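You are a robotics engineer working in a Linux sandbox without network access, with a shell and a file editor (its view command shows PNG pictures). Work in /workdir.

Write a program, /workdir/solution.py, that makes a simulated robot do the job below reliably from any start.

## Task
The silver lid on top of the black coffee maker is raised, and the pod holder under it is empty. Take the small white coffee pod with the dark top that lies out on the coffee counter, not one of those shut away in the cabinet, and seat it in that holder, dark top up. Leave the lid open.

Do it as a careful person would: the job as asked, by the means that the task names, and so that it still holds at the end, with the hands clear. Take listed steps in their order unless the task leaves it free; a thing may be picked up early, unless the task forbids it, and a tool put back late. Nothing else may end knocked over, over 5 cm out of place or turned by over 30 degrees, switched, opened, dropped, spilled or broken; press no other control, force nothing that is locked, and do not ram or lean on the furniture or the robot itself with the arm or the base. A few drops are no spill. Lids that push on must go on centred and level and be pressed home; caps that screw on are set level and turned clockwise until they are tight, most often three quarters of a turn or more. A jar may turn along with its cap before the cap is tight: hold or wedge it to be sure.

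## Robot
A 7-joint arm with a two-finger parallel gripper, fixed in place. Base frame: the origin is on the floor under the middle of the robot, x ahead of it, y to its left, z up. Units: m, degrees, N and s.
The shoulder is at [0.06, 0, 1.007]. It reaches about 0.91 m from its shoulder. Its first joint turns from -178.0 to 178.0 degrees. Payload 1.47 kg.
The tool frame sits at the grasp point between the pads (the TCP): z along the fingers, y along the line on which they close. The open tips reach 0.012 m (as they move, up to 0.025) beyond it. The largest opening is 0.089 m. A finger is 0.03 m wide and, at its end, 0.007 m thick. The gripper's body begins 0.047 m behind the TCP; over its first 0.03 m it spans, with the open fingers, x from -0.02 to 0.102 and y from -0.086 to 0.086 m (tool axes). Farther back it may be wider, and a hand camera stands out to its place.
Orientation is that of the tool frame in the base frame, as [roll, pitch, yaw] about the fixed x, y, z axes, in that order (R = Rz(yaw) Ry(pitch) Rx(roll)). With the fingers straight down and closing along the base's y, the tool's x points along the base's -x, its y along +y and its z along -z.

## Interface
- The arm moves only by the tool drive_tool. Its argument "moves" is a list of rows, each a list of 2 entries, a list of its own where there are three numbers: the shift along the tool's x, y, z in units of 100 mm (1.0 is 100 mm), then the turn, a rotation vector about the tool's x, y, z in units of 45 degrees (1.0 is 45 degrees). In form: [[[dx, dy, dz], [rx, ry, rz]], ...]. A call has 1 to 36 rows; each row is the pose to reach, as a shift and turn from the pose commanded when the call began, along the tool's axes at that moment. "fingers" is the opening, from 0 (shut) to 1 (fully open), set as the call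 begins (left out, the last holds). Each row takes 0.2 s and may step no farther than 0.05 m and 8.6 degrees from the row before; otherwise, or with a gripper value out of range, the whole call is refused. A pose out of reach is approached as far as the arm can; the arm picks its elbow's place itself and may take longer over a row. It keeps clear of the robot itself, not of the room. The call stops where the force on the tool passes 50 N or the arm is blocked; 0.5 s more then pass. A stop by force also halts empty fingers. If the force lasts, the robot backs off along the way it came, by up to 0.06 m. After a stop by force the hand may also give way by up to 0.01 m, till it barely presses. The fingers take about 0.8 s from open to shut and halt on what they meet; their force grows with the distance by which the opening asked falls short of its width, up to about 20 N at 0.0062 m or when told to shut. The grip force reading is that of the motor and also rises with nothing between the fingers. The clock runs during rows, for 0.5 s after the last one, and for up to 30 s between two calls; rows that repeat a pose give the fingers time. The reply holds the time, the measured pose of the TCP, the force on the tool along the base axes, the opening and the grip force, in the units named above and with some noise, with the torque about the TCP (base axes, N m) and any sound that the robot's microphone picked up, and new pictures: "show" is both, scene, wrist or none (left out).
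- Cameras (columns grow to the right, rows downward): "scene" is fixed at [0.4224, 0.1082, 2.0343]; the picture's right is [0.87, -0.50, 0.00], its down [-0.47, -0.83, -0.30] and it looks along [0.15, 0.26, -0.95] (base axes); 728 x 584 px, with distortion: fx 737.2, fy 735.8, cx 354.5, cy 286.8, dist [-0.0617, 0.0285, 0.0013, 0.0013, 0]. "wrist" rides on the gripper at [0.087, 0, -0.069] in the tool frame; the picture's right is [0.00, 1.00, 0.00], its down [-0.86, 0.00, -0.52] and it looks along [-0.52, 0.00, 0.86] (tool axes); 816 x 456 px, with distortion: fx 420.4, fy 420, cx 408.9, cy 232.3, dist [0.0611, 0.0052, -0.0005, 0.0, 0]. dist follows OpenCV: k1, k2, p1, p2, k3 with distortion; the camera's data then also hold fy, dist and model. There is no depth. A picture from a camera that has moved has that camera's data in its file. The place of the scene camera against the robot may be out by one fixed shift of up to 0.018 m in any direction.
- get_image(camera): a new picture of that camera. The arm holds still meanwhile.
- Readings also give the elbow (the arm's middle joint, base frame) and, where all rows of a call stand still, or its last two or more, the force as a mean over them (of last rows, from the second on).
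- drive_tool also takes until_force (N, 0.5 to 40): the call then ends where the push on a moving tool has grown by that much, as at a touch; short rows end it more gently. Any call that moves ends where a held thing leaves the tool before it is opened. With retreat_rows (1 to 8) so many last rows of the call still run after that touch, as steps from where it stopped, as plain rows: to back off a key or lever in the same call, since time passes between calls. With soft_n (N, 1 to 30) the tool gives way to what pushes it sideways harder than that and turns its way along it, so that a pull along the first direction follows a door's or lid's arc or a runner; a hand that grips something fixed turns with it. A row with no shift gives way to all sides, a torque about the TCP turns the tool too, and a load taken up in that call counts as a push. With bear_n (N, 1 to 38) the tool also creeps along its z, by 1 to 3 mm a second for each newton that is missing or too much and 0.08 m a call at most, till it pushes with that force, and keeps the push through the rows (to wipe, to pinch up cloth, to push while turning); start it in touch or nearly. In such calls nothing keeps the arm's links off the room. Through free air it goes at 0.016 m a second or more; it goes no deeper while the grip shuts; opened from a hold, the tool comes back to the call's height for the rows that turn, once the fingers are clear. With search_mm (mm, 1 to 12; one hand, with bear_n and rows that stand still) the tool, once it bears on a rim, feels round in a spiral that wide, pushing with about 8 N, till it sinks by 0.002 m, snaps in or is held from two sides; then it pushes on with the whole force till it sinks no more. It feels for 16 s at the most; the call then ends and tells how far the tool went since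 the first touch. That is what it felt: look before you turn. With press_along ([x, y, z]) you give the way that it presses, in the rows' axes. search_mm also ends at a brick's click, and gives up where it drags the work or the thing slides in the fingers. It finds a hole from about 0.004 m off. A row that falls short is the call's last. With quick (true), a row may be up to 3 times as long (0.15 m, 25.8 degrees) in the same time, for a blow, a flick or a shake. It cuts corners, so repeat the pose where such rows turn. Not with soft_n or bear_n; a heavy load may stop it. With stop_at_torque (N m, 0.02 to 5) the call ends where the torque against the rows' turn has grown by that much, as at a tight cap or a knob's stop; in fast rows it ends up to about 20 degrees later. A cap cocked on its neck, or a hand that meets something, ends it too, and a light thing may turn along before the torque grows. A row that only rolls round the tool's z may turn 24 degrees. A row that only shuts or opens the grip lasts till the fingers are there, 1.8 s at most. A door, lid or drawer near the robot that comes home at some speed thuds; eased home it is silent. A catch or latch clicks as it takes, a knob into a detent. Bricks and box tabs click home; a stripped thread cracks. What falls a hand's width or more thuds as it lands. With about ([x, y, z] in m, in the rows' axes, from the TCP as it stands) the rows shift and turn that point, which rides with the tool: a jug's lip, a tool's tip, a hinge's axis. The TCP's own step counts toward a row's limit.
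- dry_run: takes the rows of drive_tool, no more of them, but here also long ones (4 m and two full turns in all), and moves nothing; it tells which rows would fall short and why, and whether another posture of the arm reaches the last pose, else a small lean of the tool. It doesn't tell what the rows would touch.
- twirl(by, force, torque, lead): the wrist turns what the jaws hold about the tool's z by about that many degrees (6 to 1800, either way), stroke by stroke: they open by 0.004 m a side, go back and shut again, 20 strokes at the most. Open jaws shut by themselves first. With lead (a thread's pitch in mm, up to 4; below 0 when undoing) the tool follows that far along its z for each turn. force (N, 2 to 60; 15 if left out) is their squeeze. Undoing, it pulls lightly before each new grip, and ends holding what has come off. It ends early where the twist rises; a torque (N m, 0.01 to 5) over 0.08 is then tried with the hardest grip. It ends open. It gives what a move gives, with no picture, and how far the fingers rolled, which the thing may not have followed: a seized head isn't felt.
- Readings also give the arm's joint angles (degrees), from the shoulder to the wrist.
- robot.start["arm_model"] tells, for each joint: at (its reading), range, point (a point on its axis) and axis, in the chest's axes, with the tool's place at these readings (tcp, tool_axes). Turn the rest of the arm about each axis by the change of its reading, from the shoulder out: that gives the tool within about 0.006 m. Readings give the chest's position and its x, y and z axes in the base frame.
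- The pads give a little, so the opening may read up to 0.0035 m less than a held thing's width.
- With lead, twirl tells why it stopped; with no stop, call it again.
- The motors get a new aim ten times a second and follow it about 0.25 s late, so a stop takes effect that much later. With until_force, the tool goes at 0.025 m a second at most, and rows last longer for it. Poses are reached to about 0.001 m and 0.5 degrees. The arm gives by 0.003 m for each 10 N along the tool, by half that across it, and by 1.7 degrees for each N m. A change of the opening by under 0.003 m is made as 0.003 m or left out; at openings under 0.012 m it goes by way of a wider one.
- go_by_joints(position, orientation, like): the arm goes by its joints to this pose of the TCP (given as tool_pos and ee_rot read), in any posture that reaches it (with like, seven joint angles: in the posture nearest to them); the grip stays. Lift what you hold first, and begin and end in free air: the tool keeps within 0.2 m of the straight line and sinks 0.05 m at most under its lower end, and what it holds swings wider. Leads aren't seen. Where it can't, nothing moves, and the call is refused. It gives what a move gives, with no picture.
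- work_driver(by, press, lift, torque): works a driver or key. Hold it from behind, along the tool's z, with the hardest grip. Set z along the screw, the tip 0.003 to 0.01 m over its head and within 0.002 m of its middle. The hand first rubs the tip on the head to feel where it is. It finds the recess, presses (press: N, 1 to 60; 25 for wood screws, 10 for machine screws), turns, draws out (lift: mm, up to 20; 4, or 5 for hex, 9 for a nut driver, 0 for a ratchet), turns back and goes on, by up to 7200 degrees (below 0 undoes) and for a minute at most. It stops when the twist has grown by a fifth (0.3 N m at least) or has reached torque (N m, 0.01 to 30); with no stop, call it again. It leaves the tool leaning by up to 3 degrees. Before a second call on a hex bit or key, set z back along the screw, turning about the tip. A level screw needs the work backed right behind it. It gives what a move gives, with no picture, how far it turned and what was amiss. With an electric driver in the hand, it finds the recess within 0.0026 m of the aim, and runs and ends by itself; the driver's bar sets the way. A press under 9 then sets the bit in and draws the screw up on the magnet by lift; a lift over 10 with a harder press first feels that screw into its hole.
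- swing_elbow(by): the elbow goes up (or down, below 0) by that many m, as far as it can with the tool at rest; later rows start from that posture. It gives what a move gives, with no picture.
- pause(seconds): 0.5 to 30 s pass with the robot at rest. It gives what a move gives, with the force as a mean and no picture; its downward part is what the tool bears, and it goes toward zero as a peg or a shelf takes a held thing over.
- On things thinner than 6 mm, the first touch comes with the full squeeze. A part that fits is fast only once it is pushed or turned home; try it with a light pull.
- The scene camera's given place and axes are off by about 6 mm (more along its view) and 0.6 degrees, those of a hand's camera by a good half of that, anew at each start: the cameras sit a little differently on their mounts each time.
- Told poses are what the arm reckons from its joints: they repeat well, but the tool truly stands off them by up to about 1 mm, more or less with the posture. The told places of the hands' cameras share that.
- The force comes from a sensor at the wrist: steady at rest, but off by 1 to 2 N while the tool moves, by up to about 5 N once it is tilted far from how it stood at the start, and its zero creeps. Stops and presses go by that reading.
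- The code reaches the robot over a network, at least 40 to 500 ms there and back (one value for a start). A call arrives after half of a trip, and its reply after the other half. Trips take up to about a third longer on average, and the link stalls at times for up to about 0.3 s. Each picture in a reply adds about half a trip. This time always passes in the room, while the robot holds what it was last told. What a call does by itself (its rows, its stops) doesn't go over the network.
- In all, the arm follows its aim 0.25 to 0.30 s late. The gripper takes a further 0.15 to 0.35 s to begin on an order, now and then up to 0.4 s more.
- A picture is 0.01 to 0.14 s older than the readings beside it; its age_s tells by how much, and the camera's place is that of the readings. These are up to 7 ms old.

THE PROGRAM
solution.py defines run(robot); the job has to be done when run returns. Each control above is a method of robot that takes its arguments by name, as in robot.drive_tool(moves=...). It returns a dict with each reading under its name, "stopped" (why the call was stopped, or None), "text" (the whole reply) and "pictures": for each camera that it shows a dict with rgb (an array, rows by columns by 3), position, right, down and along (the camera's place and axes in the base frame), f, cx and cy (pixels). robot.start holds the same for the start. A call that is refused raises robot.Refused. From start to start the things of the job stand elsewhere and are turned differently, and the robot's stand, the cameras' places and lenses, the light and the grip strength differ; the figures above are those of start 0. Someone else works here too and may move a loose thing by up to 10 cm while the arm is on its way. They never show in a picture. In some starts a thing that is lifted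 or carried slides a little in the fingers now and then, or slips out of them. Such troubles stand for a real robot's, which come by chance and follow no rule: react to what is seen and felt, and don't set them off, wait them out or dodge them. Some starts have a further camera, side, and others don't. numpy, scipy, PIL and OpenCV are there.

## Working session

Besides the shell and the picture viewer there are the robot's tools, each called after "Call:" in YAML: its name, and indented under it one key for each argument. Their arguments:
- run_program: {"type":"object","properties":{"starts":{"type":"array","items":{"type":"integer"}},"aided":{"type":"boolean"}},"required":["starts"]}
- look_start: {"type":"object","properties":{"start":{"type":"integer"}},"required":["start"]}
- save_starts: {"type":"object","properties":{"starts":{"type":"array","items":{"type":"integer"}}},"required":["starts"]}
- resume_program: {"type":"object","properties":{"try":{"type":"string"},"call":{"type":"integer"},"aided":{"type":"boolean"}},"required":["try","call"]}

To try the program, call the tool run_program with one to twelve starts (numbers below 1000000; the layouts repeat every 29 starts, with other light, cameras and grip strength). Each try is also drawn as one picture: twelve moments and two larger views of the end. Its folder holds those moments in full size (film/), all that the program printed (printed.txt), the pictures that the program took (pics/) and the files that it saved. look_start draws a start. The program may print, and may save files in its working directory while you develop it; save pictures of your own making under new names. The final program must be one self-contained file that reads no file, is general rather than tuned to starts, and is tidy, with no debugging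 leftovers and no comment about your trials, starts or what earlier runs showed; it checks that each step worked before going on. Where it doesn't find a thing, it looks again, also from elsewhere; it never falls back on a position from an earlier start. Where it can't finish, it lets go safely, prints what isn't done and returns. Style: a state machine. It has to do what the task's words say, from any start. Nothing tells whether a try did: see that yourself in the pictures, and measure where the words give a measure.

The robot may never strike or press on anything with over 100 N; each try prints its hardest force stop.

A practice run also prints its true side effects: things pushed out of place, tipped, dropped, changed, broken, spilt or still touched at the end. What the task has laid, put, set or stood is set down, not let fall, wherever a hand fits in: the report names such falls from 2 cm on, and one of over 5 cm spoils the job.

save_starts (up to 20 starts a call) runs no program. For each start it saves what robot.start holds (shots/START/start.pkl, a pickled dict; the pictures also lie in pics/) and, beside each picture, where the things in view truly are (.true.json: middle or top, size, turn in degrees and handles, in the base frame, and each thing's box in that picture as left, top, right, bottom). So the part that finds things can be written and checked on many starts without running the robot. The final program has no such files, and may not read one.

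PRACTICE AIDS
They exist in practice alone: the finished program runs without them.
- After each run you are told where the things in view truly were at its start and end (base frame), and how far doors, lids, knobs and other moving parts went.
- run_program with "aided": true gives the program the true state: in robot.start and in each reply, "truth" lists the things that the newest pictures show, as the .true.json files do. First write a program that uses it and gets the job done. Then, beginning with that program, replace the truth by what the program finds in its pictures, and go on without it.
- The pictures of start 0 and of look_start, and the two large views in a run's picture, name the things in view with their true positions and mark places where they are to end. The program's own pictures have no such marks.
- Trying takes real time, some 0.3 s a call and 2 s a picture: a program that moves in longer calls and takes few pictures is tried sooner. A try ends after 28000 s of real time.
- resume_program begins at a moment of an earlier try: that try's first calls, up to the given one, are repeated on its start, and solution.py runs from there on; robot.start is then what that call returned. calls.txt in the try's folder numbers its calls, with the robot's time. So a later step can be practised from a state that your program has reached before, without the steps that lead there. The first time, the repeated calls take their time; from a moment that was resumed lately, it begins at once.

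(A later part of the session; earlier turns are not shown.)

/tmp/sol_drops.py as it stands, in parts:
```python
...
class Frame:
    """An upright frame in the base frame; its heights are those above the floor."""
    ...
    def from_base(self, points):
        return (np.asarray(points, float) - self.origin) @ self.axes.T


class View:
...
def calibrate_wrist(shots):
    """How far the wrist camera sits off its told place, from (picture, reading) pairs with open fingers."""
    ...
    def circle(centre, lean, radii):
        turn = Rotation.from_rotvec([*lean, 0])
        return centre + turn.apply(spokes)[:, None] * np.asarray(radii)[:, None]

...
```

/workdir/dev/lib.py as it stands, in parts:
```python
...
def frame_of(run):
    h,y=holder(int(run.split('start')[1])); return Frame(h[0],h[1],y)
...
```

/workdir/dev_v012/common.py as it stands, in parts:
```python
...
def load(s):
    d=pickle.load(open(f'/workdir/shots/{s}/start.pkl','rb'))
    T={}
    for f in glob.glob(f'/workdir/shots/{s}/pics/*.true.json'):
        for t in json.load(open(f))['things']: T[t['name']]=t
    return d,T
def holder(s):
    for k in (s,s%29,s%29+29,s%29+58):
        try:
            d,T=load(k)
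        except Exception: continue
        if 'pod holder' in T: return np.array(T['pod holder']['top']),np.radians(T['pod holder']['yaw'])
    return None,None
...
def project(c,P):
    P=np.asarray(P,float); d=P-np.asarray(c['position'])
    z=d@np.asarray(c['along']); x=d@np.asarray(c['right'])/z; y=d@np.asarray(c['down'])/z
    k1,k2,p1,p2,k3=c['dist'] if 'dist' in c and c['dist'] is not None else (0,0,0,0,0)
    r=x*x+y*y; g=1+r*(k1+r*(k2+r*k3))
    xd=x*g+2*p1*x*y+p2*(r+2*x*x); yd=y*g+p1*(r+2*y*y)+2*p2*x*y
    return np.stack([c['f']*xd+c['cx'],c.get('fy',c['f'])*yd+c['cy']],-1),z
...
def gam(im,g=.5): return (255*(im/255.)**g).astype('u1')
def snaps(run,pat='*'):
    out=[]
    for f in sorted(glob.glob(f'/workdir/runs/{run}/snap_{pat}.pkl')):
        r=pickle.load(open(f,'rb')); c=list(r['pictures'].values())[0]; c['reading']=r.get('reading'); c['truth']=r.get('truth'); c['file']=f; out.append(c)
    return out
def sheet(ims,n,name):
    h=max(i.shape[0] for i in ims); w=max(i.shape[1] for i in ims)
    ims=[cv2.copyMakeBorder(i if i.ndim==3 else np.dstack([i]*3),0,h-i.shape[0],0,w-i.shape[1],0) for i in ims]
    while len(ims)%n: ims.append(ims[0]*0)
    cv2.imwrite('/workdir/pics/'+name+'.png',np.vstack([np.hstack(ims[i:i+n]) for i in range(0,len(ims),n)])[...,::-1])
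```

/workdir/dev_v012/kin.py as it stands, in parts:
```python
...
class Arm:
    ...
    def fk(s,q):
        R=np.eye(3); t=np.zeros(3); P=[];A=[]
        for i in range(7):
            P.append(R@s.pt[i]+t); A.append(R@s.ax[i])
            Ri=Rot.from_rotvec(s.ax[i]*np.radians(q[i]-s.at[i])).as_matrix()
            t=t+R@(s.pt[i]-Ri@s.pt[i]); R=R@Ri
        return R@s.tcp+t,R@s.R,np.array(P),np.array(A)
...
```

```bash
cd /workdir && ls; ls runs | tr '\n' ' '; ls runs/016_start1 | head -40; head -30 runs/016_start1/calls.txt; cat dev/lib.py dev/kin.py dev/common.py dev/t_log.py dev/t_top2.py dev/t_false.py dev/t_show.py dev/ed.py dev/summ.py
```

```text
dev
dev_v012
pics
runs
shots
solution.py
start0
003_start0 003_start1 003_start2 004_start0 004_start1 005_start1 006_start1 006_start17 006_start23 006_start6 007_start0 007_start1 008_start1 008_start2 008_start3 008_start4 008_start5 008_start6 008_start7 008_start8 009_start10 009_start11 009_start12 009_start13 009_start14 009_start15 009_start16 009_start17 009_start18 009_start19 009_start7 009_start9 010_start10 010_start12 010_start13 010_start16 011_start0 011_start10 011_start4 012_start0 012_start10 012_start12 012_start13 013_start0 013_start10 013_start2 013_start4 013_start5 013_start7 014_start10 015_start0 015_start1 015_start3 015_start4 015_start6 016_start0 016_start1 016_start3 016_start8 016_start9 017_start1 calls.txt
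film
film.png
log.txt
pics
printed.txt
snap_00_wrist_turn_hand.pkl
snap_01_wrist_find_holder.pkl
snap_02_wrist_find_holder.pkl
snap_03_wrist_find_pod.pkl
snap_04_wrist_approach.pkl
snap_05_wrist_approach.pkl
snap_06_wrist_approach.pkl
snap_07_wrist_find_pod.pkl
snap_08_wrist_approach.pkl
snap_09_wrist_approach.pkl
snap_10_wrist_approach.pkl
snap_11_wrist_find_pod.pkl
snap_12_wrist_approach.pkl
snap_13_wrist_approach.pkl
snap_14_wrist_find_pod.pkl
snap_15_wrist_approach.pkl
snap_16_wrist_approach.pkl
snap_17_wrist_find_pod.pkl
snap_18_wrist_find_pod.pkl
snap_19_wrist_find_pod.pkl
snap_20_wrist_approach.pkl
snap_21_wrist_find_pod.pkl
snap_22_wrist_approach.pkl
snap_23_wrist_approach.pkl
snap_24_wrist_find_pod.pkl
snap_25_wrist_approach.pkl
snap_26_wrist_approach.pkl
snap_27_wrist_find_pod.pkl
snap_28_wrist_approach.pkl
snap_29_wrist_approach.pkl
snap_30_wrist_find_pod.pkl
snap_31_wrist_approach.pkl
snap_32_wrist_approach.pkl
snap_33_wrist_find_pod.pkl
1 7.6 s drive_tool
2 7.6 s get_image
3 9.8 s drive_tool
4 9.8 s get_image
5 12.2 s drive_tool
6 12.3 s get_image
7 12.4 s dry_run
8 12.5 s dry_run
9 12.6 s dry_run
10 12.6 s dry_run
11 12.7 s dry_run
12 12.8 s dry_run
13 12.8 s dry_run
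14 15.1 s drive_tool
15 17.7 s drive_tool
16 17.8 s get_image
17 18.4 s dry_run
18 20.4 s drive_tool
19 20.5 s get_image
20 22.9 s drive_tool
21 22.9 s get_image
22 25.7 s drive_tool
23 25.7 s get_image
24 26.7 s drive_tool
25 28.7 s drive_tool
26 30.1 s drive_tool
27 30.2 s dry_run
28 32.5 s drive_tool
29 35.1 s drive_tool
30 36.9 s drive_tool
from common import *
import time
for f in ('p0_geom','p1_counter','p2_fine','p2b_toppled','p3_plan','p4_hand','p5_job'): exec(open('/workdir/dev/'+f+'.py').read())
def frame_of(run):
    h,y=holder(int(run.split('start')[1])); return Frame(h[0],h[1],y)
def shift_of(run):
    return calibrate_wrist([(c,c['reading']) for c in snaps(run,'*turn_hand')+snaps(run,'*wrist_find_pod')[:1]])[0]
from common import *
from scipy.spatial.transform import Rotation as Rot
from scipy.optimize import least_squares
class Arm:
    def __init__(s,st):
        m=st['arm_model']; s.at=np.array(m['at']); s.rng=np.array(m['range'])
        c=np.array(st['chest position']); s.pt=np.array(m['point'])+c; s.ax=np.array(m['axis']); s.ax/=np.linalg.norm(s.ax,axis=1)[:,None]
        s.tcp=np.array(m['tcp'])+c; s.R=np.array(m['tool_axes']).T
    def fk(s,q):
        R=np.eye(3); t=np.zeros(3); P=[];A=[]
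        for i in range(7):
            P.append(R@s.pt[i]+t); A.append(R@s.ax[i])
            Ri=Rot.from_rotvec(s.ax[i]*np.radians(q[i]-s.at[i])).as_matrix()
            t=t+R@(s.pt[i]-Ri@s.pt[i]); R=R@Ri
        return R@s.tcp+t,R@s.R,np.array(P),np.array(A)
def tool(head,tilt):
    z=np.array([np.cos(head)*np.cos(tilt),np.sin(head)*np.cos(tilt),-np.sin(tilt)])
    x=np.array([np.cos(head)*np.sin(tilt),np.sin(head)*np.sin(tilt),np.cos(tilt)])
    return np.stack([x,np.cross(z,x),z],1)
import pickle,json,glob,numpy as np,cv2
def load(s):
    d=pickle.load(open(f'/workdir/shots/{s}/start.pkl','rb'))
    T={}
    for f in glob.glob(f'/workdir/shots/{s}/pics/*.true.json'):
        for t in json.load(open(f))['things']: T[t['name']]=t
    return d,T
def holder(s):
    for k in (s,s%29,s%29+29,s%29+58):
        try:
            d,T=load(k)
        except Exception: continue
        if 'pod holder' in T: return np.array(T['pod holder']['top']),np.radians(T['pod holder']['yaw'])
    return None,None
def Rz(a): return np.array([[np.cos(a),-np.sin(a),0],[np.sin(a),np.cos(a),0],[0,0,1]])
def project(c,P):
    P=np.asarray(P,float); d=P-np.asarray(c['position'])
    z=d@np.asarray(c['along']); x=d@np.asarray(c['right'])/z; y=d@np.asarray(c['down'])/z
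    k1,k2,p1,p2,k3=c['dist'] if 'dist' in c and c['dist'] is not None else (0,0,0,0,0)
    r=x*x+y*y; g=1+r*(k1+r*(k2+r*k3))
    xd=x*g+2*p1*x*y+p2*(r+2*x*x); yd=y*g+p1*(r+2*y*y)+2*p2*x*y
    return np.stack([c['f']*xd+c['cx'],c.get('fy',c['f'])*yd+c['cy']],-1),z
def ortho(c,h,yaw,z,ur,vr,res):
    u,v=np.meshgrid(np.arange(*ur,res),np.arange(vr[1],vr[0],-res))
    P=np.stack([u,v,0*u],-1)@Rz(yaw).T+np.array([h[0],h[1],z])
    px,_=project(c,P)
    return cv2.remap(c['rgb'],px[...,0].astype('f4'),px[...,1].astype('f4'),cv2.INTER_CUBIC)
def grid(im,ur,vr,res,step=.05):
    im=im.copy()
    for u in np.arange(np.ceil(ur[0]/step)*step,ur[1],step):
        x=int(round((u-ur[0])/res)); cv2.line(im,(x,0),(x,8),(0,255,0),1); cv2.putText(im,'%d'%round(u*1000),(x-12,20),0,.35,(0,255,0),1)
        for v in np.arange(np.ceil(vr[0]/step)*step,vr[1],step):
            y=int(round((vr[1]-v)/res)); cv2.circle(im,(x,y),1,(0,255,0),-1)
    for v in np.arange(np.ceil(vr[0]/step)*step,vr[1],step):
        y=int(round((vr[1]-v)/res)); cv2.putText(im,'%d'%round(v*1000),(2,y+4),0,.35,(0,255,0),1)
    return im
def gam(im,g=.5): return (255*(im/255.)**g).astype('u1')
def snaps(run,pat='*'):
    out=[]
    for f in sorted(glob.glob(f'/workdir/runs/{run}/snap_{pat}.pkl')):
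        r=pickle.load(open(f,'rb')); c=list(r['pictures'].values())[0]; c['reading']=r.get('reading'); c['truth']=r.get('truth'); c['file']=f; out.append(c)
    return out
def sheet(ims,n,name):
    h=max(i.shape[0] for i in ims); w=max(i.shape[1] for i in ims)
    ims=[cv2.copyMakeBorder(i if i.ndim==3 else np.dstack([i]*3),0,h-i.shape[0],0,w-i.shape[1],0) for i in ims]
    while len(ims)%n: ims.append(ims[0]*0)
    cv2.imwrite('/workdir/pics/'+name+'.png',np.vstack([np.hstack(ims[i:i+n]) for i in range(0,len(ims),n)])[...,::-1])
from common import *
import sys,re,os
for f in ('p0_geom',): exec(open(f+'.py').read())
for d in sorted(sum([glob.glob(f'/workdir/runs/{r}_start*') for r in sys.argv[1:]],[])):
    t=open(d+'/log.txt').read(); s=int(d.split('start')[-1])
    fr=re.findall(r"fit_holder \(\('F', \[([-\d.]+), ([-\d.]+)\], np.float64\(([-\d.]+)",t)
    if not fr: continue
    F=Frame(float(fr[-1][0]),float(fr[-1][1]),np.radians(float(fr[-1][2])))
    E=F.from_base([eval(e) for e in re.findall(r'elb (\[[^\]]*\])',t)])
    dist=np.hypot(np.maximum(E[:,0]+.39,0),np.maximum(-.52-E[:,1],0))
    pods=re.findall(r'snap \d+ wrist \[\((\[[^\]]*\])',t.split('\nGRIP')[0])
    print(d.split('/')[-1],'elbow-fridge %.2f minz %.2f'%(dist.min(),E[:,2].min()),sorted(set(pods)) if len(set(pods))>1 else '', end=' | ')
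    try: print(np.round(np.array(eval(pods[0]))-load(s)[1]['coffee pod']['centre'],3)[:2])
    except Exception as e: print()
from lib import *
import sys,re
from multiprocessing import Pool
def cases():
    for d in sorted(glob.glob('/workdir/runs/01[35]_start*')):
        run=d.split('/')[-1]; F=frame_of(run); sh=shift_of(run); last=[]
        for c in snaps(run):
            tr=[t for t in c['truth'] or [] if t['name']=='coffee pod']
            if tr and tr[0]['tilt']>40 and ('find_pod' in c['file'] or 'approach' in c['file']):
                key=(tuple(np.round(np.array(tr[0]['centre'])/.03)),tuple(np.round(np.array(c['position'])/.05)))
                if key not in last: last.append(key); yield run,c['file'],sh,np.array(tr[0]['centre']),tr[0]['tilt']
def one(a):
    run,f,sh,p,tilt=a; F=frame_of(run); v=View(list(pickle.load(open(f,'rb'))['pictures'].values())[0],sh); q=F.from_base(p)
    g=TRAY_Z if q[2]>.945 else STOVE_Z if q[0]>.078 else COUNTER_Z
    pod,l=find_toppled(v,F,Surface((q[0]-.012,q[0]+.012,q[1]-.012,q[1]+.012),g))
    return run[4:],f.split('snap_')[1][:2],np.round(q*1000)[:2],tilt,round(l,2),pod and round(np.degrees(pod.lean)),pod and round(1000*np.linalg.norm(pod.centre-p),1)
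R=[one(a) for a in cases()]
print(len(R),np.percentile([r[4] for r in R],[10,25,50]),np.percentile([r[6] or 0 for r in R],[50,90]))
for r in R:
    if r[4]<.85 or r[6]>5 or abs(r[5]-r[3])>30: print(*r)
from lib import *
R={}
for d in sorted(glob.glob('/workdir/runs/01[235]_start*')):
    run=d.split('/')[-1]; F=frame_of(run); sh=shift_of(run); last=[]
    for c in snaps(run,'*find_pod'):
        key=tuple(np.round(np.array(c['position'])/.05))
        if key in last: continue
        last.append(key); v=View(c,sh); tr=[t['centre'] for t in c['truth'] or [] if t['name']=='coffee pod']
        if not tr and last[1:]==[]: continue
        for k,S in enumerate(WORKTOPS+(DECK,)):
            if (k==3)!=(c['position'][2]>1.4): continue
            pod,l=find_toppled(v,F,S)
            if pod and (not tr or np.linalg.norm(pod.centre-tr[0])>.03): R.setdefault(k,[]).append((round(l,2),run[4:],c['file'].split('snap_')[1][:2],bool(tr)))
for k in R: print(k,len(R[k]),sorted(R[k])[::-1][:5])
from lib import *
import sys
ims=[]
for a in sys.argv[1:]:
    run,i=a.split(':'); F=frame_of(run); sh=shift_of(run); c=snaps(run,i+'_*')[0]; v=View(c,sh)
    p=np.array([t for t in c['truth'] if t['name']=='coffee pod'][0]['centre']); q=F.from_base(p)
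    g=TRAY_Z if q[2]>.945 else STOVE_Z if q[0]>.078 else COUNTER_Z
    pod,l=find_toppled(v,F,Surface((q[0]-.012,q[0]+.012,q[1]-.012,q[1]+.012),g)); im=c['rgb'].copy(); px=v.project(pod.edges())
    x,y=np.clip(px.mean(0),60,[756,396]).astype(int); im=cv2.resize(im[y-60:y+60,x-60:x+60],None,fx=2,fy=2)
    for u in px: cv2.circle(im,tuple(np.int32(np.round((u-[x-60,y-60])*2+.5))),1,(0,255,0),-1)
    cv2.putText(im,'%s %.2f'%(a[4:],l),(2,12),0,.45,(0,255,0),1); ims.append(im)
sheet(ims,7,'t')
class Ed:
    def __init__(s,f): s.f=f; s.s=open(f).read()
    def rep(s,a,b):
        assert s.s.count(a)==1,(s.s.count(a),a); s.s=s.s.replace(a,b); return s
    def between(s,a,b,new):
        i=s.s.index(a); j=s.s.index(b,i) if b else len(s.s); s.s=s.s[:i]+new+s.s[j:]; return s
    def __enter__(s): return s
    def __exit__(s,t,*a):
        if not t: open(s.f,'w').write(s.s)
import sys,glob,re,os
for d in sorted(glob.glob(f'/workdir/runs/{sys.argv[1]}_start*'),key=lambda p:int(p.split('start')[-1])):
    if not os.path.exists(d+'/log.txt'): continue
    print('==',d.split('/')[-1])
    for l in open(d+'/log.txt'):
        l=l.strip()
        if l.startswith(('grasp','trouble','DROP')): print('  ',l.replace('.0,',',').replace('.0]',']')[:120])
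        elif 'stopped' in l: print('     !',l.split(' [')[0],l[l.find('stopped'):][:60])
```

View /workdir/start0/pics/000_scene.png

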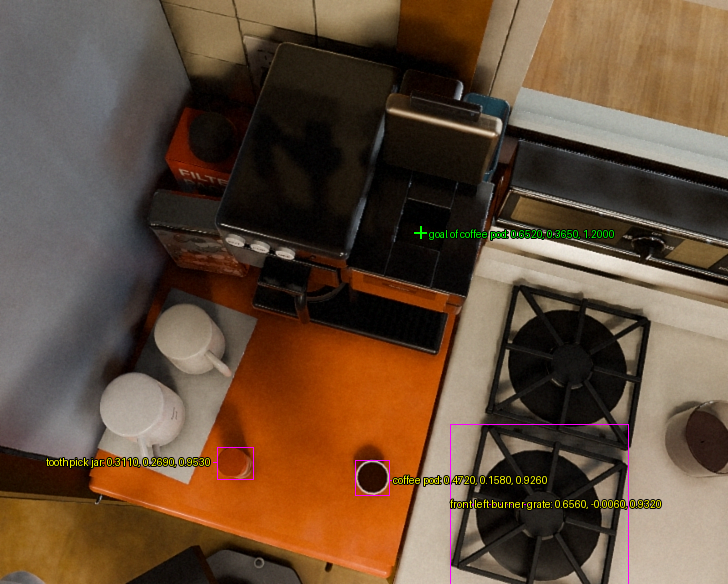

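```bash
cd /workdir && ls runs/017_start1 runs/017_start1/film; python3 -c "
import cv2,glob
for f in sorted(glob.glob('runs/017_start1/film/*'))[:20]: print(f, cv2.imread(f).shape if f.endswith('png') else open(f).read()[:600])
"; grep -n "blocked\|stopped" runs/016_start1/log.txt | head; python3 - <<'E'
import pickle
d=pickle.load(open('/workdir/shots/1/start.pkl','rb'))
print({k:v for k,v in d.items() if k not in('pictures',)})
E
```

```text
runs/017_start1:
calls.txt
film
film.png
printed.txt
solution.py

runs/017_start1/film:
00_0s.png
01_13s.png
02_23s.png
03_35s.png
04_47s.png
05_58s.png
06_77s.png
07_88s.png
08_101s.png
09_115s.png
10_131s.png
11_139s.png
runs/017_start1/film/00_0s.png (400, 640, 3)
runs/017_start1/film/01_13s.png (400, 640, 3)
runs/017_start1/film/02_23s.png (400, 640, 3)
runs/017_start1/film/03_35s.png (400, 640, 3)
runs/017_start1/film/04_47s.png (400, 640, 3)
runs/017_start1/film/05_58s.png (400, 640, 3)
runs/017_start1/film/06_77s.png (400, 640, 3)
runs/017_start1/film/07_88s.png (400, 640, 3)
runs/017_start1/film/08_101s.png (400, 640, 3)
runs/017_start1/film/09_115s.png (400, 640, 3)
runs/017_start1/film/10_131s.png (400, 640, 3)
runs/017_start1/film/11_139s.png (400, 640, 3)
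215:   93 t 138.8 [0.2183, 0.4808, 1.0769] [-179.9, -63.9, 54.6] F [0.0, 0.1, -1.1] gap 0.07 0.1 q [22, -30, 60, 148, 42, -11, -8] elb [-0.07, -0.0, 1.27] stopped in row 4: the arm was blocked; the commanded pose is now the measured one
{'stopped': None, 'text': 'time_s: 0.0\ntool_pos: [0.3169, 0.0727, 1.2299]\nee_rot: [-179.9, 0.0, -179.9]\ncontact_force: [0.0, 0.0, 0.0]\nft_torque: [0.0, 0.0, 0.0]\nfinger_gap: 0.0887\ngrasp_force: 0.0\njoint angles: [52.7, -33.9, -19.3, 100.0, -11.6, 112.1, -148.0]\nelbow: [0.0002, -0.108, 1.2779]\nchest position: [0.0001, -0.0001, 1.0069]\nchest axes: [[1.0, 0.0, 0.0], [0.0, 1.0, 0.0], [0.0, 0.0, 1.0]]', 'time_s': 0.0, 'tool_pos': [0.3169, 0.0727, 1.2299], 'ee_rot': [-179.9, 0.0, -179.9], 'contact_force': [0.0, 0.0, 0.0], 'ft_torque': [0.0, 0.0, 0.0], 'finger_gap': 0.0887, 'grasp_force': 0.0, 'joint angles': [52.7, -33.9, -19.3, 100.0, -11.6, 112.1, -148.0], 'elbow': [0.0002, -0.108, 1.2779], 'chest position': [0.0001, -0.0001, 1.0069], 'chest axes': [[1.0, 0.0, 0.0], [0.0, 1.0, 0.0], [0.0, 0.0, 1.0]], 'arm_model': {'at': [52.7, -33.94, -19.31, 99.96, -11.56, 112.08, -147.97], 'range': [[-175.0, 175.0], [-116.0, 118.0], [-175.0, 175.0], [-3.0, 181.0], [-175.0, 175.0], [-95.0, 178.0], [-175.0, 175.0]], 'point': [[0.06, 0.0, 0.0], [0.06, 0.0, 0.0], [-0.0391, -0.1301, 0.2431], [-0.0004, -0.108, 0.2707], [0.2525, 0.0326, 0.4698], [0.2525, 0.0326, 0.4698], [0.3169, 0.0729, 0.3727]], 'axis': [[0.0, 0.0, 1.0], [-0.7955, 0.606, 0.0], [-0.3384, -0.4442, 0.8296], [-0.5844, 0.7901, 0.1847], [0.7849, 0.4928, 0.3755], [-0.5314, 0.8472, -0.0011], [0.0003, -0.0011, -1.0]], 'slides': [False, False, False, False, False, False, False], 'tcp': [0.3169, 0.0727, 0.2229], 'tool_axes': [[-1.0, -0.0011, -0.0003], [-0.0011, 1.0, -0.0011], [0.0003, -0.0011, -1.0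]]}}
```

View /workdir/runs/017_start1/film.png

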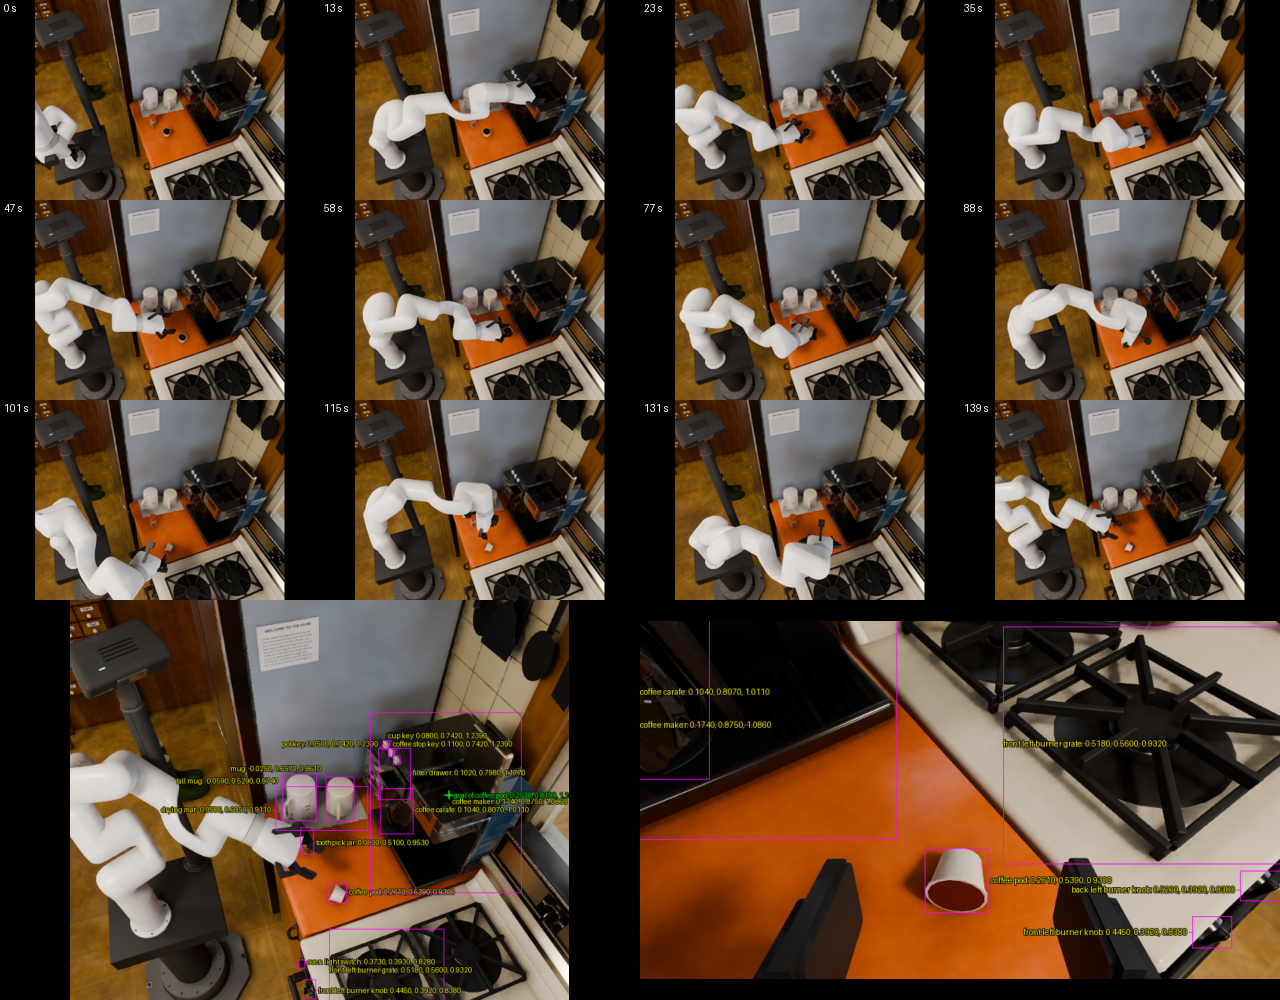

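```bash
cd /workdir/dev && cat > t_mast.py <<'E'
from common import *
ims=[]
for s in range(40):
    d,T=load(s)
    for k,c in d['pictures'].items():
        if k=='wrist': continue
        P=np.array([(-.13,.14,z) for z in np.arange(.75,1.6,.05)])
        px,z=project(c,P); h,w=c['rgb'].shape[:2]
        n=((px[:,0]>0)&(px[:,0]<w)&(px[:,1]>0)&(px[:,1]<h)&(z>0)).sum()
        if n>2: print(s,k,n,np.round(c['position'],2),np.round(c['along'],2))
E
python3 t_mast.py
```

```text
1 scene 17 [0.72 0.3  1.95] [-0.6   0.21 -0.77]
3 scene 15 [ 1.09 -0.06  1.72] [-0.73  0.39 -0.56]
3 side 4 [0.53 0.22 2.07] [-0.04  0.06 -1.  ]
4 scene 17 [0.89 0.77 1.7 ] [-0.79 -0.31 -0.53]
5 scene 15 [ 1.18 -0.07  1.67] [-0.77  0.4  -0.5 ]
9 scene 14 [ 1.12 -0.05  1.69] [-0.77  0.32 -0.55]
12 scene 5 [ 0.78 -0.18  1.91] [-0.32  0.55 -0.77]
13 scene 3 [ 0.6  -0.41  2.18] [-0.06  0.62 -0.78]
14 scene 15 [ 1.16 -0.05  1.68] [-0.77  0.34 -0.54]
15 scene 15 [1.19 0.03 1.67] [-0.81  0.31 -0.5 ]
16 scene 9 [ 0.74 -0.35  2.18] [-0.22  0.57 -0.79]
16 side 15 [1.07 0.04 1.73] [-0.75  0.31 -0.58]
17 scene 15 [1.06 0.06 1.7 ] [-0.79  0.29 -0.55]
18 scene 7 [ 0.73 -0.55  2.08] [-0.19  0.72 -0.67]
18 side 14 [1.23 0.15 1.65] [-0.84  0.16 -0.52]
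19 scene 7 [ 0.69 -0.48  2.16] [-0.14  0.62 -0.78]
22 scene 6 [ 0.67 -0.58  2.01] [-0.17  0.77 -0.62]
22 side 15 [1.18 0.15 1.63] [-0.86  0.15 -0.49]
23 scene 15 [1.18 0.05 1.7 ] [-0.8   0.28 -0.53]
24 scene 14 [ 1.08 -0.01  1.72] [-0.75  0.3  -0.59]
26 scene 8 [ 0.73 -0.53  2.13] [-0.18  0.64 -0.74]
27 scene 4 [ 0.72 -0.22  1.88] [-0.3   0.57 -0.76]
28 scene 16 [1.2  0.1  1.62] [-0.85  0.19 -0.48]
29 scene 15 [1.11 0.01 1.68] [-0.79  0.27 -0.55]
30 scene 16 [0.8  0.9  1.74] [-0.68 -0.44 -0.58]
31 scene 15 [1.14 0.   1.69] [-0.78  0.31 -0.54]
33 side 17 [0.7  0.32 1.95] [-0.61  0.19 -0.77]
34 scene 10 [ 0.83 -0.41  2.19] [-0.25  0.57 -0.78]
35 side 5 [0.51 0.05 2.05] [-0.13  0.35 -0.93]
37 scene 9 [-0.66 -0.1   1.94] [ 0.71  0.45 -0.54]
37 side 17 [0.75 0.9  1.74] [-0.69 -0.44 -0.57]
38 scene 14 [ 1.1  -0.04  1.72] [-0.75  0.32 -0.58]
```

```bash
cd /workdir/dev && cat > t_mast.py <<'E'
from common import *
ims=[]
for s,k in ((4,'scene'),(28,'scene'),(37,'scene'),(5,'scene')):
    d,T=load(s); c=d['pictures'][k]; im=gam(c['rgb'],.6).copy()
    for (x,y) in ((-.13,.14),):
        P=np.array([(x,y,z) for z in np.arange(.75,1.6,.1)]); px,z=project(c,P)
        for u in px: cv2.circle(im,tuple(np.int32(u)),2,(0,255,0),-1)
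    ims.append(im)
sheet(ims,2,'t')
E
python3 t_mast.py
```

```text
(no output)
```

View /workdir/pics/t.png

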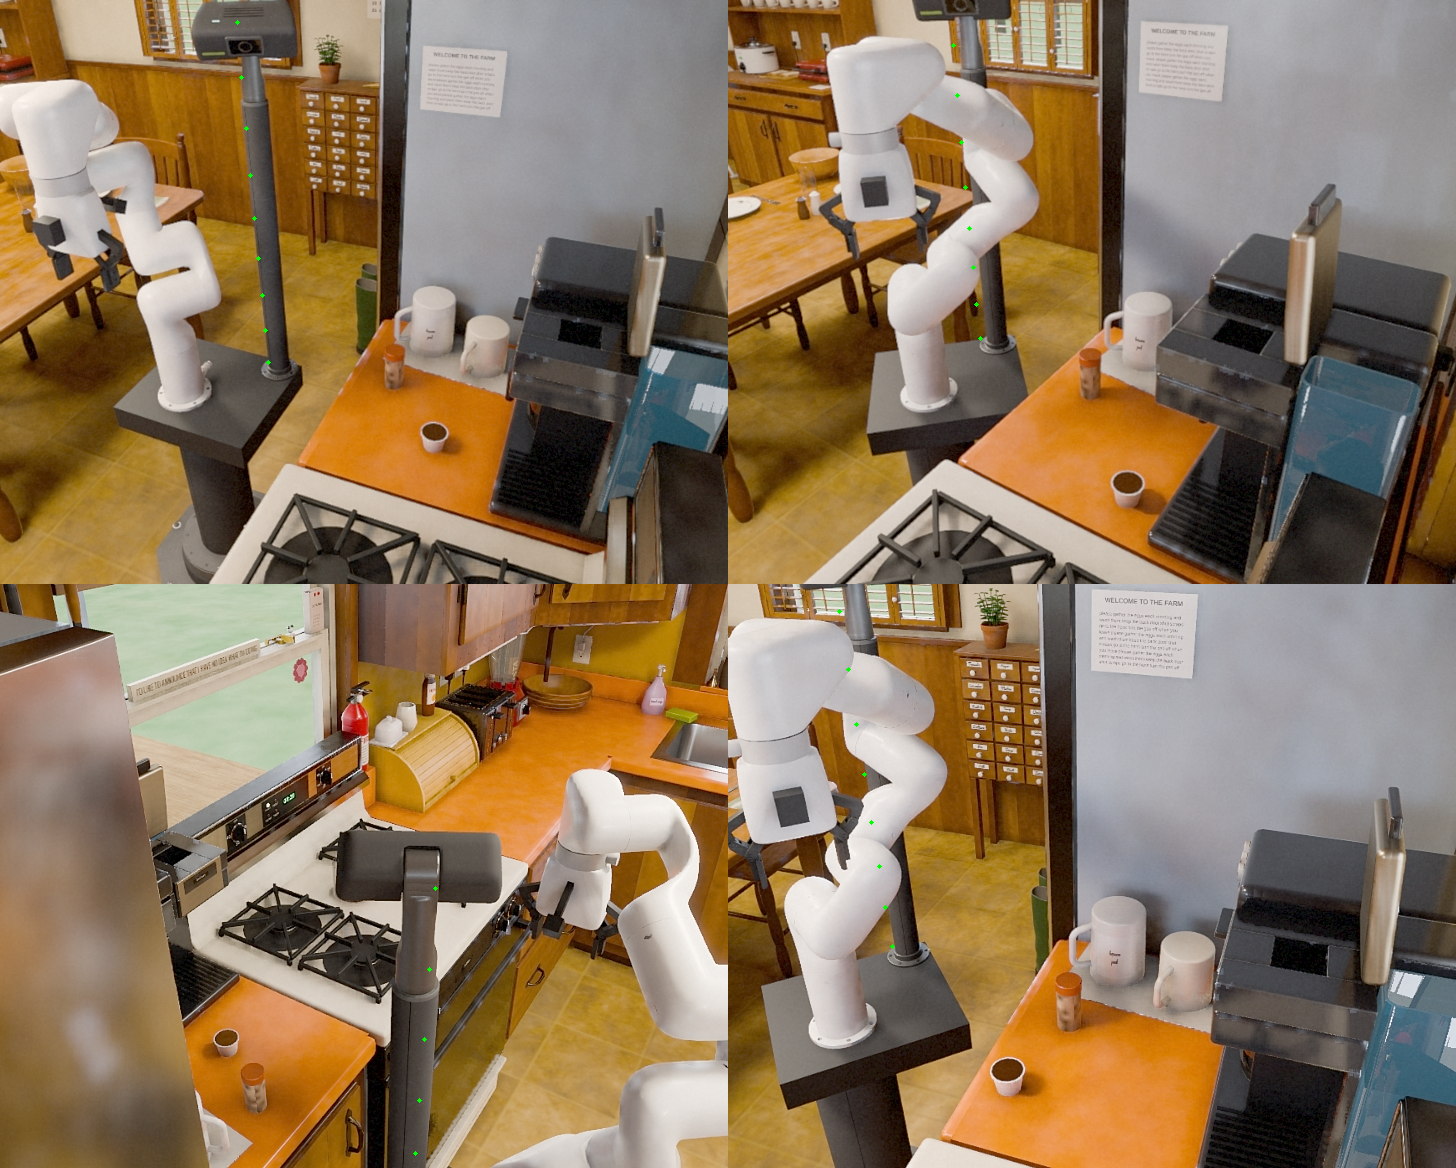

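```bash
cd /workdir/dev && cat > t_mast.py <<'E'
from lib import *
from kin import Arm
obs=[(4,(275,370)),(28,(996-728,343)),(5,(908-728,956-584))]
def res(p): return np.concatenate([project(load(s)[0]['pictures']['scene'],p)[0]-np.array(u) for s,u in obs])
r=optimize.least_squares(res,[-.13,.14,.75]); print(r.x,r.fun)
d,_=load(1); A=Arm(d); tcp,R,P,ax=A.fk([22,-30,60,148,42,-11,-8]); print(tcp); print(np.round(P,3)); print(np.round(ax,2))
F=frame_of('016_start1'); print(np.round(F.from_base(P),3)); print(F.from_base(r.x))
E
python3 t_mast.py; grep -n -B6 -A3 "blocked" ../runs/016_start1/log.txt | cut -c1-230; cat ../runs/017_start1/printed.txt
```

```text
[-0.10956365  0.16982781  0.73903664] [ 0.55712071  3.06050649 -3.01142237  1.90200332  0.64198126 -4.14311558]
[0.21749694 0.48399077 1.07848488]
[[ 0.06  -0.     1.007]
 [ 0.06  -0.     1.007]
 [-0.076 -0.055  1.261]
 [-0.072 -0.004  1.274]
 [ 0.063  0.281  1.12 ]
 [ 0.063  0.281  1.12 ]
 [ 0.141  0.374  1.144]]
[[ 0.    0.    1.  ]
 [-0.37  0.93  0.  ]
 [-0.46 -0.19  0.87]
 [-0.88  0.18 -0.43]
 [ 0.43  0.67 -0.6 ]
 [-0.78  0.62  0.13]
 [ 0.51  0.74 -0.44]]
[[-0.193 -0.819  1.007]
 [-0.193 -0.819  1.007]
 [-0.329 -0.874  1.261]
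 [-0.325 -0.823  1.274]
 [-0.19  -0.538  1.12 ]
 [-0.19  -0.538  1.12 ]
 [-0.112 -0.445  1.144]]
[-0.36256365 -0.64917219  0.73903664]
209-   grasp [7.0, -282.0] lean 77 137 by -36 26 sq -> [-8.0, -285.0] -45 97
210-APPROACH
211-   91 t 137.0 [0.2136, 0.4737, 1.1021] [-179.7, -64.0, 54.4] F [0.0, 0.1, -1.1] gap 0.0887 0.1 q [25, -36, 56, 148, 43, -5, -8] elb [-0.09, -0.02, 1.26] 
212-   92 snap 20 wrist [([0.261, 0.539, 0.93], 77)]
213-      calibrate_wrist ([0.0009, -0.0017, 0.0039], 0.4171) 0.3s
214-      find_toppled (('Pod', [0.261, 0.54, 0.93], 77, -131), 0.9953) 0.2s
215:   93 t 138.8 [0.2183, 0.4808, 1.0769] [-179.9, -63.9, 54.6] F [0.0, 0.1, -1.1] gap 0.07 0.1 q [22, -30, 60, 148, 42, -11, -8] elb [-0.07, -0.0, 1.27] stopped in row 4: the arm was blocked; the commanded pose is now the measur
216-   trouble: the hand did not get to the pod
217-BACK_OFF
218-   94 t 140.3 [0.2183, 0.4807, 1.0769] [-179.8, -63.9, 54.5] F [0.1, 0.0, -1.1] gap 0.07 0.1 q [22, -30, 60, 148, 42, -11, -8] elb [-0.07, -0.0, 1.27] 
time_s: 138.8
tool_pos: [0.2184, 0.4808, 1.0768]
ee_rot: [-179.9, -63.9, 54.6]
contact_force: [0.0, 0.1, -1.1]
ft_torque: [0.05, -0.05, -0.03]
finger_gap: 0.07
grasp_force: 0.0
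joint angles: [22.1, -30.4, 60.0, 148.5, 42.3, -11.1, -7.9]
elbow: [-0.073, -0.0049, 1.273]
joints allow a turn about the tool's z of: [0.0, -270.0]
the forearm leant on something, up to 22 N
chest position: [0.0001, -0.000
```

```bash
cd /workdir/dev && cat > t_arm.py <<'E'
from lib import *
from kin import Arm
import sys,re,os
A=Arm(load(0)[0]); M=np.array([-.11,.17])
def room(q,F):
    tcp,R,P,ax=A.fk(q); a=P[4]-0.3425*ax[4]
    pts=np.vstack([np.linspace(a,P[4],12),np.linspace(P[1],P[2],8),P[3]])
    m=np.linalg.norm(pts[:,:2]-M,axis=1); E=F.from_base(pts)
    f=np.hypot(np.maximum(E[:,0]+.39,0),np.maximum(-.52-E[:,1],0))
    return m.min(),f.min()
if __name__=='__main__':
  for d in sorted(sum([glob.glob(f'/workdir/runs/{r}_start*') for r in sys.argv[1:]],[])):
    if not os.path.exists(d+'/log.txt'): continue
    run=d.split('/')[-1]; F=frame_of(run); st=''; out=[]
    for l in open(d+'/log.txt'):
        if l.strip().isupper() and ' ' not in l.strip(): st=l.strip()
        m=re.search(r' q (\[[^\]]*\])',l)
        if m: out.append((*room(eval(m.group(1)),F),st,l.split()[0],m.group(1)))
    if not out: continue
    a=min(out); b=min(out,key=lambda o:o[1])
    print(run,'yaw %4.0f'%np.degrees(F.yaw),'mast %.3f'%a[0],*a[2:],'| fridge %.3f'%b[1],*b[2:4], 'LEANT' if 'leant' in open(d+'/log.txt').read() else '')
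E
python3 t_arm.py 008 009 010 011 012 013 015 016
```

```text
008_start1 yaw    0 mast 0.161 APPROACH 18 [32, -29, 29, 142, 107, 48, -111] | fridge 0.255 TURN_HAND 1 
008_start2 yaw  -45 mast 0.101 TURN_HAND 2 [-21, -33, 24, 105, 25, 67, -18] | fridge 0.186 TURN_HAND 2 
008_start3 yaw  -45 mast 0.229 TURN_HAND 2 [27, -35, 0, 110, 0, 65, 0] | fridge 0.261 INSERT 25 
008_start4 yaw    0 mast 0.141 APPROACH 17 [38, -16, 42, 127, 123, 15, -117] | fridge 0.250 APPROACH 17 
008_start5 yaw  -45 mast 0.082 VERIFY 37 [-26, -38, 25, 121, 75, 56, -68] | fridge 0.213 TURN_HAND 2 
008_start6 yaw  -45 mast 0.202 TURN_HAND 2 [21, -36, 7, 110, 9, 65, -7] | fridge 0.301 TURN_HAND 2 
008_start7 yaw  -45 mast 0.054 APPROACH 24 [-58, -115, 58, 148, 100, 74, -21] | fridge 0.049 APPROACH 46 
008_start8 yaw    0 mast 0.132 VERIFY 37 [49, -36, 25, 124, 54, 28, -44] | fridge 0.295 TURN_HAND 1 
009_start10 yaw  -45 mast 0.123 TURN_HAND 2 [-14, -28, 30, 101, 25, 65, -17] | fridge 0.178 APPROACH 18 
009_start11 yaw  -45 mast 0.086 TURN_HAND 2 [-18, -40, 23, 108, 30, 72, -22] | fridge 0.210 TURN_HAND 2 
009_start12 yaw  -45 mast 0.082 APPROACH 14 [-16, -39, 38, 145, 75, 16, -56] | fridge 0.180 APPROACH 18 
009_start13 yaw  -45 mast 0.227 FIND_POD 31 [26, -36, -11, 121, 0, 60, -11] | fridge 0.267 TURN_HAND 1 
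009_start14 yaw  -45 mast 0.095 APPROACH 13 [-15, -36, 38, 143, 65, 18, -48] | fridge 0.151 APPROACH 17 
009_start15 yaw  -45 mast 0.090 TURN_HAND 2 [-23, -33, 31, 102, 31, 69, -21] | fridge 0.228 TURN_HAND 2 
009_start16 yaw  -45 mast 0.193 TURN_HAND 2 [15, -31, 9, 107, 8, 64, -6] | fridge 0.255 INSERT 30 
009_start17 yaw  -45 mast 0.212 INSERT 31 [81, 11, -53, 84, 36, 35, -33] | fridge 0.257 INSERT 31 Traceback (most recent call last):
  File "/workdir/dev/t_arm.py", line 14, in <module>
    run=d.split('/')[-1]; F=frame_of(run); st=''; out=[]
                            ~~~~~~~~^^^^^
  File "/workdir/dev/lib.py", line 5, in frame_of
    h,y=holder(int(run.split('start')[1])); return Frame(h[0],h[1],y)
                                                         ~^^^
TypeError: 'NoneType' object is not subscriptable
```

```bash
cd /workdir/dev && cat > lib.py <<'E'
from common import *
import time,re
for f in ('p0_geom','p1_counter','p2_fine','p2b_toppled','p3_plan','p4_hand','p5_job'): exec(open('/workdir/dev/'+f+'.py').read())
def frame_of(run):
    h,y=holder(int(run.split('start')[1]))
    if h is not None: return Frame(h[0],h[1],y)
    fr=re.findall(r"fit_holder \(\('F', \[([-\d.]+), ([-\d.]+)\], (?:np.float64\()?([-\d.]+)",open(f'/workdir/runs/{run}/log.txt').read())[-1]
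    return Frame(float(fr[0]),float(fr[1]),np.radians(float(fr[2])))
def shift_of(run):
    return calibrate_wrist([(c,c['reading']) for c in snaps(run,'*turn_hand')+snaps(run,'*wrist_find_pod')[:1]])[0]
E
python3 t_arm.py 009 010 011 012 013 015 016 | tail -n +9; grep -n " q " ../runs/008_start7/log.txt | sed -n 5,16p | cut -c1-250
```

```text
009_start18 yaw  -45 mast 0.149 VERIFY 35 [1, -38, 15, 126, 60, 39, -57] | fridge 0.250 APPROACH 18 
009_start19 yaw  -45 mast 0.231 TURN_HAND 2 [29, -31, -4, 108, -4, 64, 3] | fridge 0.194 INSERT 25 
009_start7 yaw  -45 mast 0.090 TURN_HAND 2 [-24, -33, 30, 103, 31, 69, -21] | fridge 0.234 TURN_HAND 2 
009_start9 yaw  -45 mast 0.225 TURN_HAND 2 [24, -38, -2, 112, -3, 66, 2] | fridge 0.196 INSERT 25 
010_start10 yaw  -45 mast 0.083 FIND_POD 29 [-15, -43, 26, 125, 45, 64, -45] | fridge 0.142 APPROACH 19 
010_start12 yaw  -45 mast 0.081 FIND_POD 13 [-15, -43, 27, 125, 44, 64, -43] | fridge 0.227 TURN_HAND 2 
010_start13 yaw  -45 mast 0.229 TURN_HAND 1 [27, -36, 0, 107, -1, 75, 1] | fridge 0.244 INSERT 25 
010_start16 yaw  -45 mast 0.193 TURN_HAND 2 [15, -31, 9, 107, 8, 64, -6] | fridge 0.258 TURN_HAND 2 
011_start0 yaw  -45 mast 0.077 FIND_POD 29 [-17, -55, 17, 135, 49, 70, -53] | fridge 0.189 TURN_HAND 2 
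011_start10 yaw  -45 mast 0.123 TURN_HAND 2 [-14, -28, 30, 100, 25, 66, -17] | fridge 0.171 APPROACH 18 
011_start4 yaw    0 mast 0.115 FIND_POD 33 [27, -34, 37, 121, 48, 51, -42] | fridge 0.248 APPROACH 17 
012_start0 yaw  -45 mast 0.087 TURN_HAND 2 [-17, -46, 17, 112, 28, 75, -22] | fridge 0.189 TURN_HAND 2 
012_start10 yaw  -45 mast 0.123 TURN_HAND 2 [-14, -28, 30, 100, 25, 66, -17] | fridge 0.173 APPROACH 18 
012_start12 yaw  -45 mast 0.082 APPROACH 14 [-16, -39, 38, 145, 75, 16, -57] | fridge 0.185 APPROACH 18 
012_start13 yaw  -45 mast 0.229 TURN_HAND 1 [27, -36, -1, 108, -1, 74, 1] | fridge 0.237 INSERT 25 
013_start0 yaw  -45 mast 0.084 TURN_HAND 2 [-18, -46, 17, 112, 28, 75, -22] | fridge 0.189 TURN_HAND 2 
013_start10 yaw  -45 mast 0.123 TURN_HAND 2 [-14, -28, 30, 101, 25, 65, -17] | fridge 0.171 APPROACH 18 
013_start2 yaw  -45 mast 0.091 APPROACH 44 [-26, -38, 11, 143, 66, 68, -94] | fridge 0.185 TURN_HAND 2 
013_start4 yaw    0 mast 0.138 APPROACH 17 [35, -16, 45, 128, 123, 16, -116] | fridge 0.249 APPROACH 17 
013_start5 yaw  -45 mast 0.108 APPROACH 16 [-23, -34, 11, 144, 77, 68, -103] | fridge 0.213 TURN_HAND 2 
013_start7 yaw  -45 mast 0.055 APPROACH 316 [-58, -116, 59, 145, 96, 76, -16] | fridge 0.039 APPROACH 259 
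015_start0 yaw  -45 mast 0.087 TURN_HAND 2 [-17, -46, 17, 112, 28, 75, -22] | fridge 0.189 TURN_HAND 2 
015_start1 yaw    0 mast 0.046 BACK_OFF 72 [-20, -29, 92, 134, 153, 24, -128] | fridge 0.148 PUT_BACK 71 
015_start3 yaw  -45 mast 0.118 APPROACH 276 [-74, -41, 72, 121, -117, -49, 137] | fridge 0.071 APPROACH 252 
015_start4 yaw    0 mast 0.132 FIND_POD 38 [35, -31, 32, 121, 42, 48, -39] | fridge 0.248 APPROACH 17 
015_start6 yaw  -45 mast 0.184 APPROACH 125 [91, 19, -63, 108, 14, 70, -39] | fridge 0.224 APPROACH 125 
016_start0 yaw  -45 mast 0.052 APPROACH 52 [-52, -42, 50, 139, 101, 63, -96] | fridge 0.000 SET_DOWN 41 
016_start1 yaw    0 mast 0.080 APPROACH 91 [25, -36, 56, 148, 43, -5, -8] | fridge 0.150 SET_DOWN 120 
016_start3 yaw  -45 mast 0.120 FIND_POD 127 [105, 79, -156, 124, 91, 100, -49] | fridge 0.001 FIND_POD 29 
016_start8 yaw    0 mast 0.064 PUT_BACK 123 [160, 25, -88, 114, 36, 51, -24] | fridge 0.233 APPROACH 114 
016_start9 yaw  -45 mast 0.213 BACK_OFF 196 [18, -28, 2, 136, 2, 38, -2] | fridge 0.199 APPROACH 130 
17:   10 t 18.8 [0.5828, 0.2931, 1.3186] [179.4, -68.0, 46.0] F [0.6, -0.2, 2.9] gap 0.0888 0.2 q [-15, -13, 36, 102, 56, 32, -54] elb [0.05, 0.04, 1.3] 
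19:   11 t 21.5 [0.5231, 0.0721, 1.1404] [179.6, -57.2, 90.7] F [1.0, 0.2, 2.5] gap 0.0888 0.1 q [-20, 1, 3, 102, 54, 97, -111] elb [0.12, -0.02, 1.3] 
27:   14 t 27.1 [0.4515, 0.2124, 1.1141] [-179.8, -59.2, 2.7] F [-0.5, -0.6, 2.2] gap 0.0888 0.1 q [-60, -110, 49, 144, 92, 75, -22] elb [-0.05, 0.27, 0.94] 
32:   16 t 29.1 [0.4673, 0.2132, 1.0659] [-179.9, -59.2, 2.9] F [-0.6, -0.6, 2.1] gap 0.07 0.0 q [-58, -116, 58, 148, 101, 74, -21] elb [-0.05, 0.26, 0.9] 
35:   17 t 30.6 [0.4674, 0.213, 1.0659] [-179.8, -59.2, 2.9] F [-0.5, -0.7, 2.0] gap 0.07 0.1 q [-58, -116, 58, 148, 101, 74, -21] elb [-0.05, 0.26, 0.9] 
36:   18 t 31.8 [0.454, 0.2118, 1.1147] [-179.8, -59.1, 2.9] F [-0.4, -0.6, 2.0] gap 0.07 0.1 q [-61, -110, 49, 144, 92, 76, -22] elb [-0.05, 0.27, 0.94] 
38:   19 t 35.6 [0.5224, 0.0726, 1.1407] [-179.8, -56.7, 90.5] F [1.0, 0.5, 1.7] gap 0.0888 0.0 q [-120, -22, 87, 99, 70, 115, -118] elb [0.16, 0.07, 1.28] 
46:   22 t 40.1 [0.4522, 0.212, 1.1149] [-179.8, -59.0, 3.0] F [-0.4, -0.7, 1.9] gap 0.0888 0.0 q [-61, -110, 49, 144, 92, 76, -22] elb [-0.05, 0.27, 0.94] 
51:   24 t 42.1 [0.4669, 0.2126, 1.0672] [-179.7, -58.9, 3.0] F [-0.5, -0.8, 2.2] gap 0.07 0.1 q [-58, -115, 58, 148, 100, 74, -21] elb [-0.05, 0.26, 0.91] 
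54:   25 t 43.5 [0.4669, 0.2126, 1.0674] [-179.7, -58.9, 3.0] F [-0.4, -0.8, 2.3] gap 0.07 0.1 q [-58, -115, 58, 148, 100, 74, -21] elb [-0.05, 0.26, 0.91] 
55:   26 t 44.8 [0.4539, 0.211, 1.1146] [-179.8, -58.9, 3.0] F [-0.4, -0.9, 2.0] gap 0.07 0.0 q [-60, -109, 49, 144, 92, 75, -23] elb [-0.05, 0.27, 0.95] 
57:   27 t 48.5 [0.522, 0.073, 1.1404] [-179.7, -57.1, 90.4] F [1.1, 0.5, 1.8] gap 0.0888 0.0 q [-121, -26, 85, 99, 73, 119, -120] elb [0.17, 0.08, 1.27] 
```

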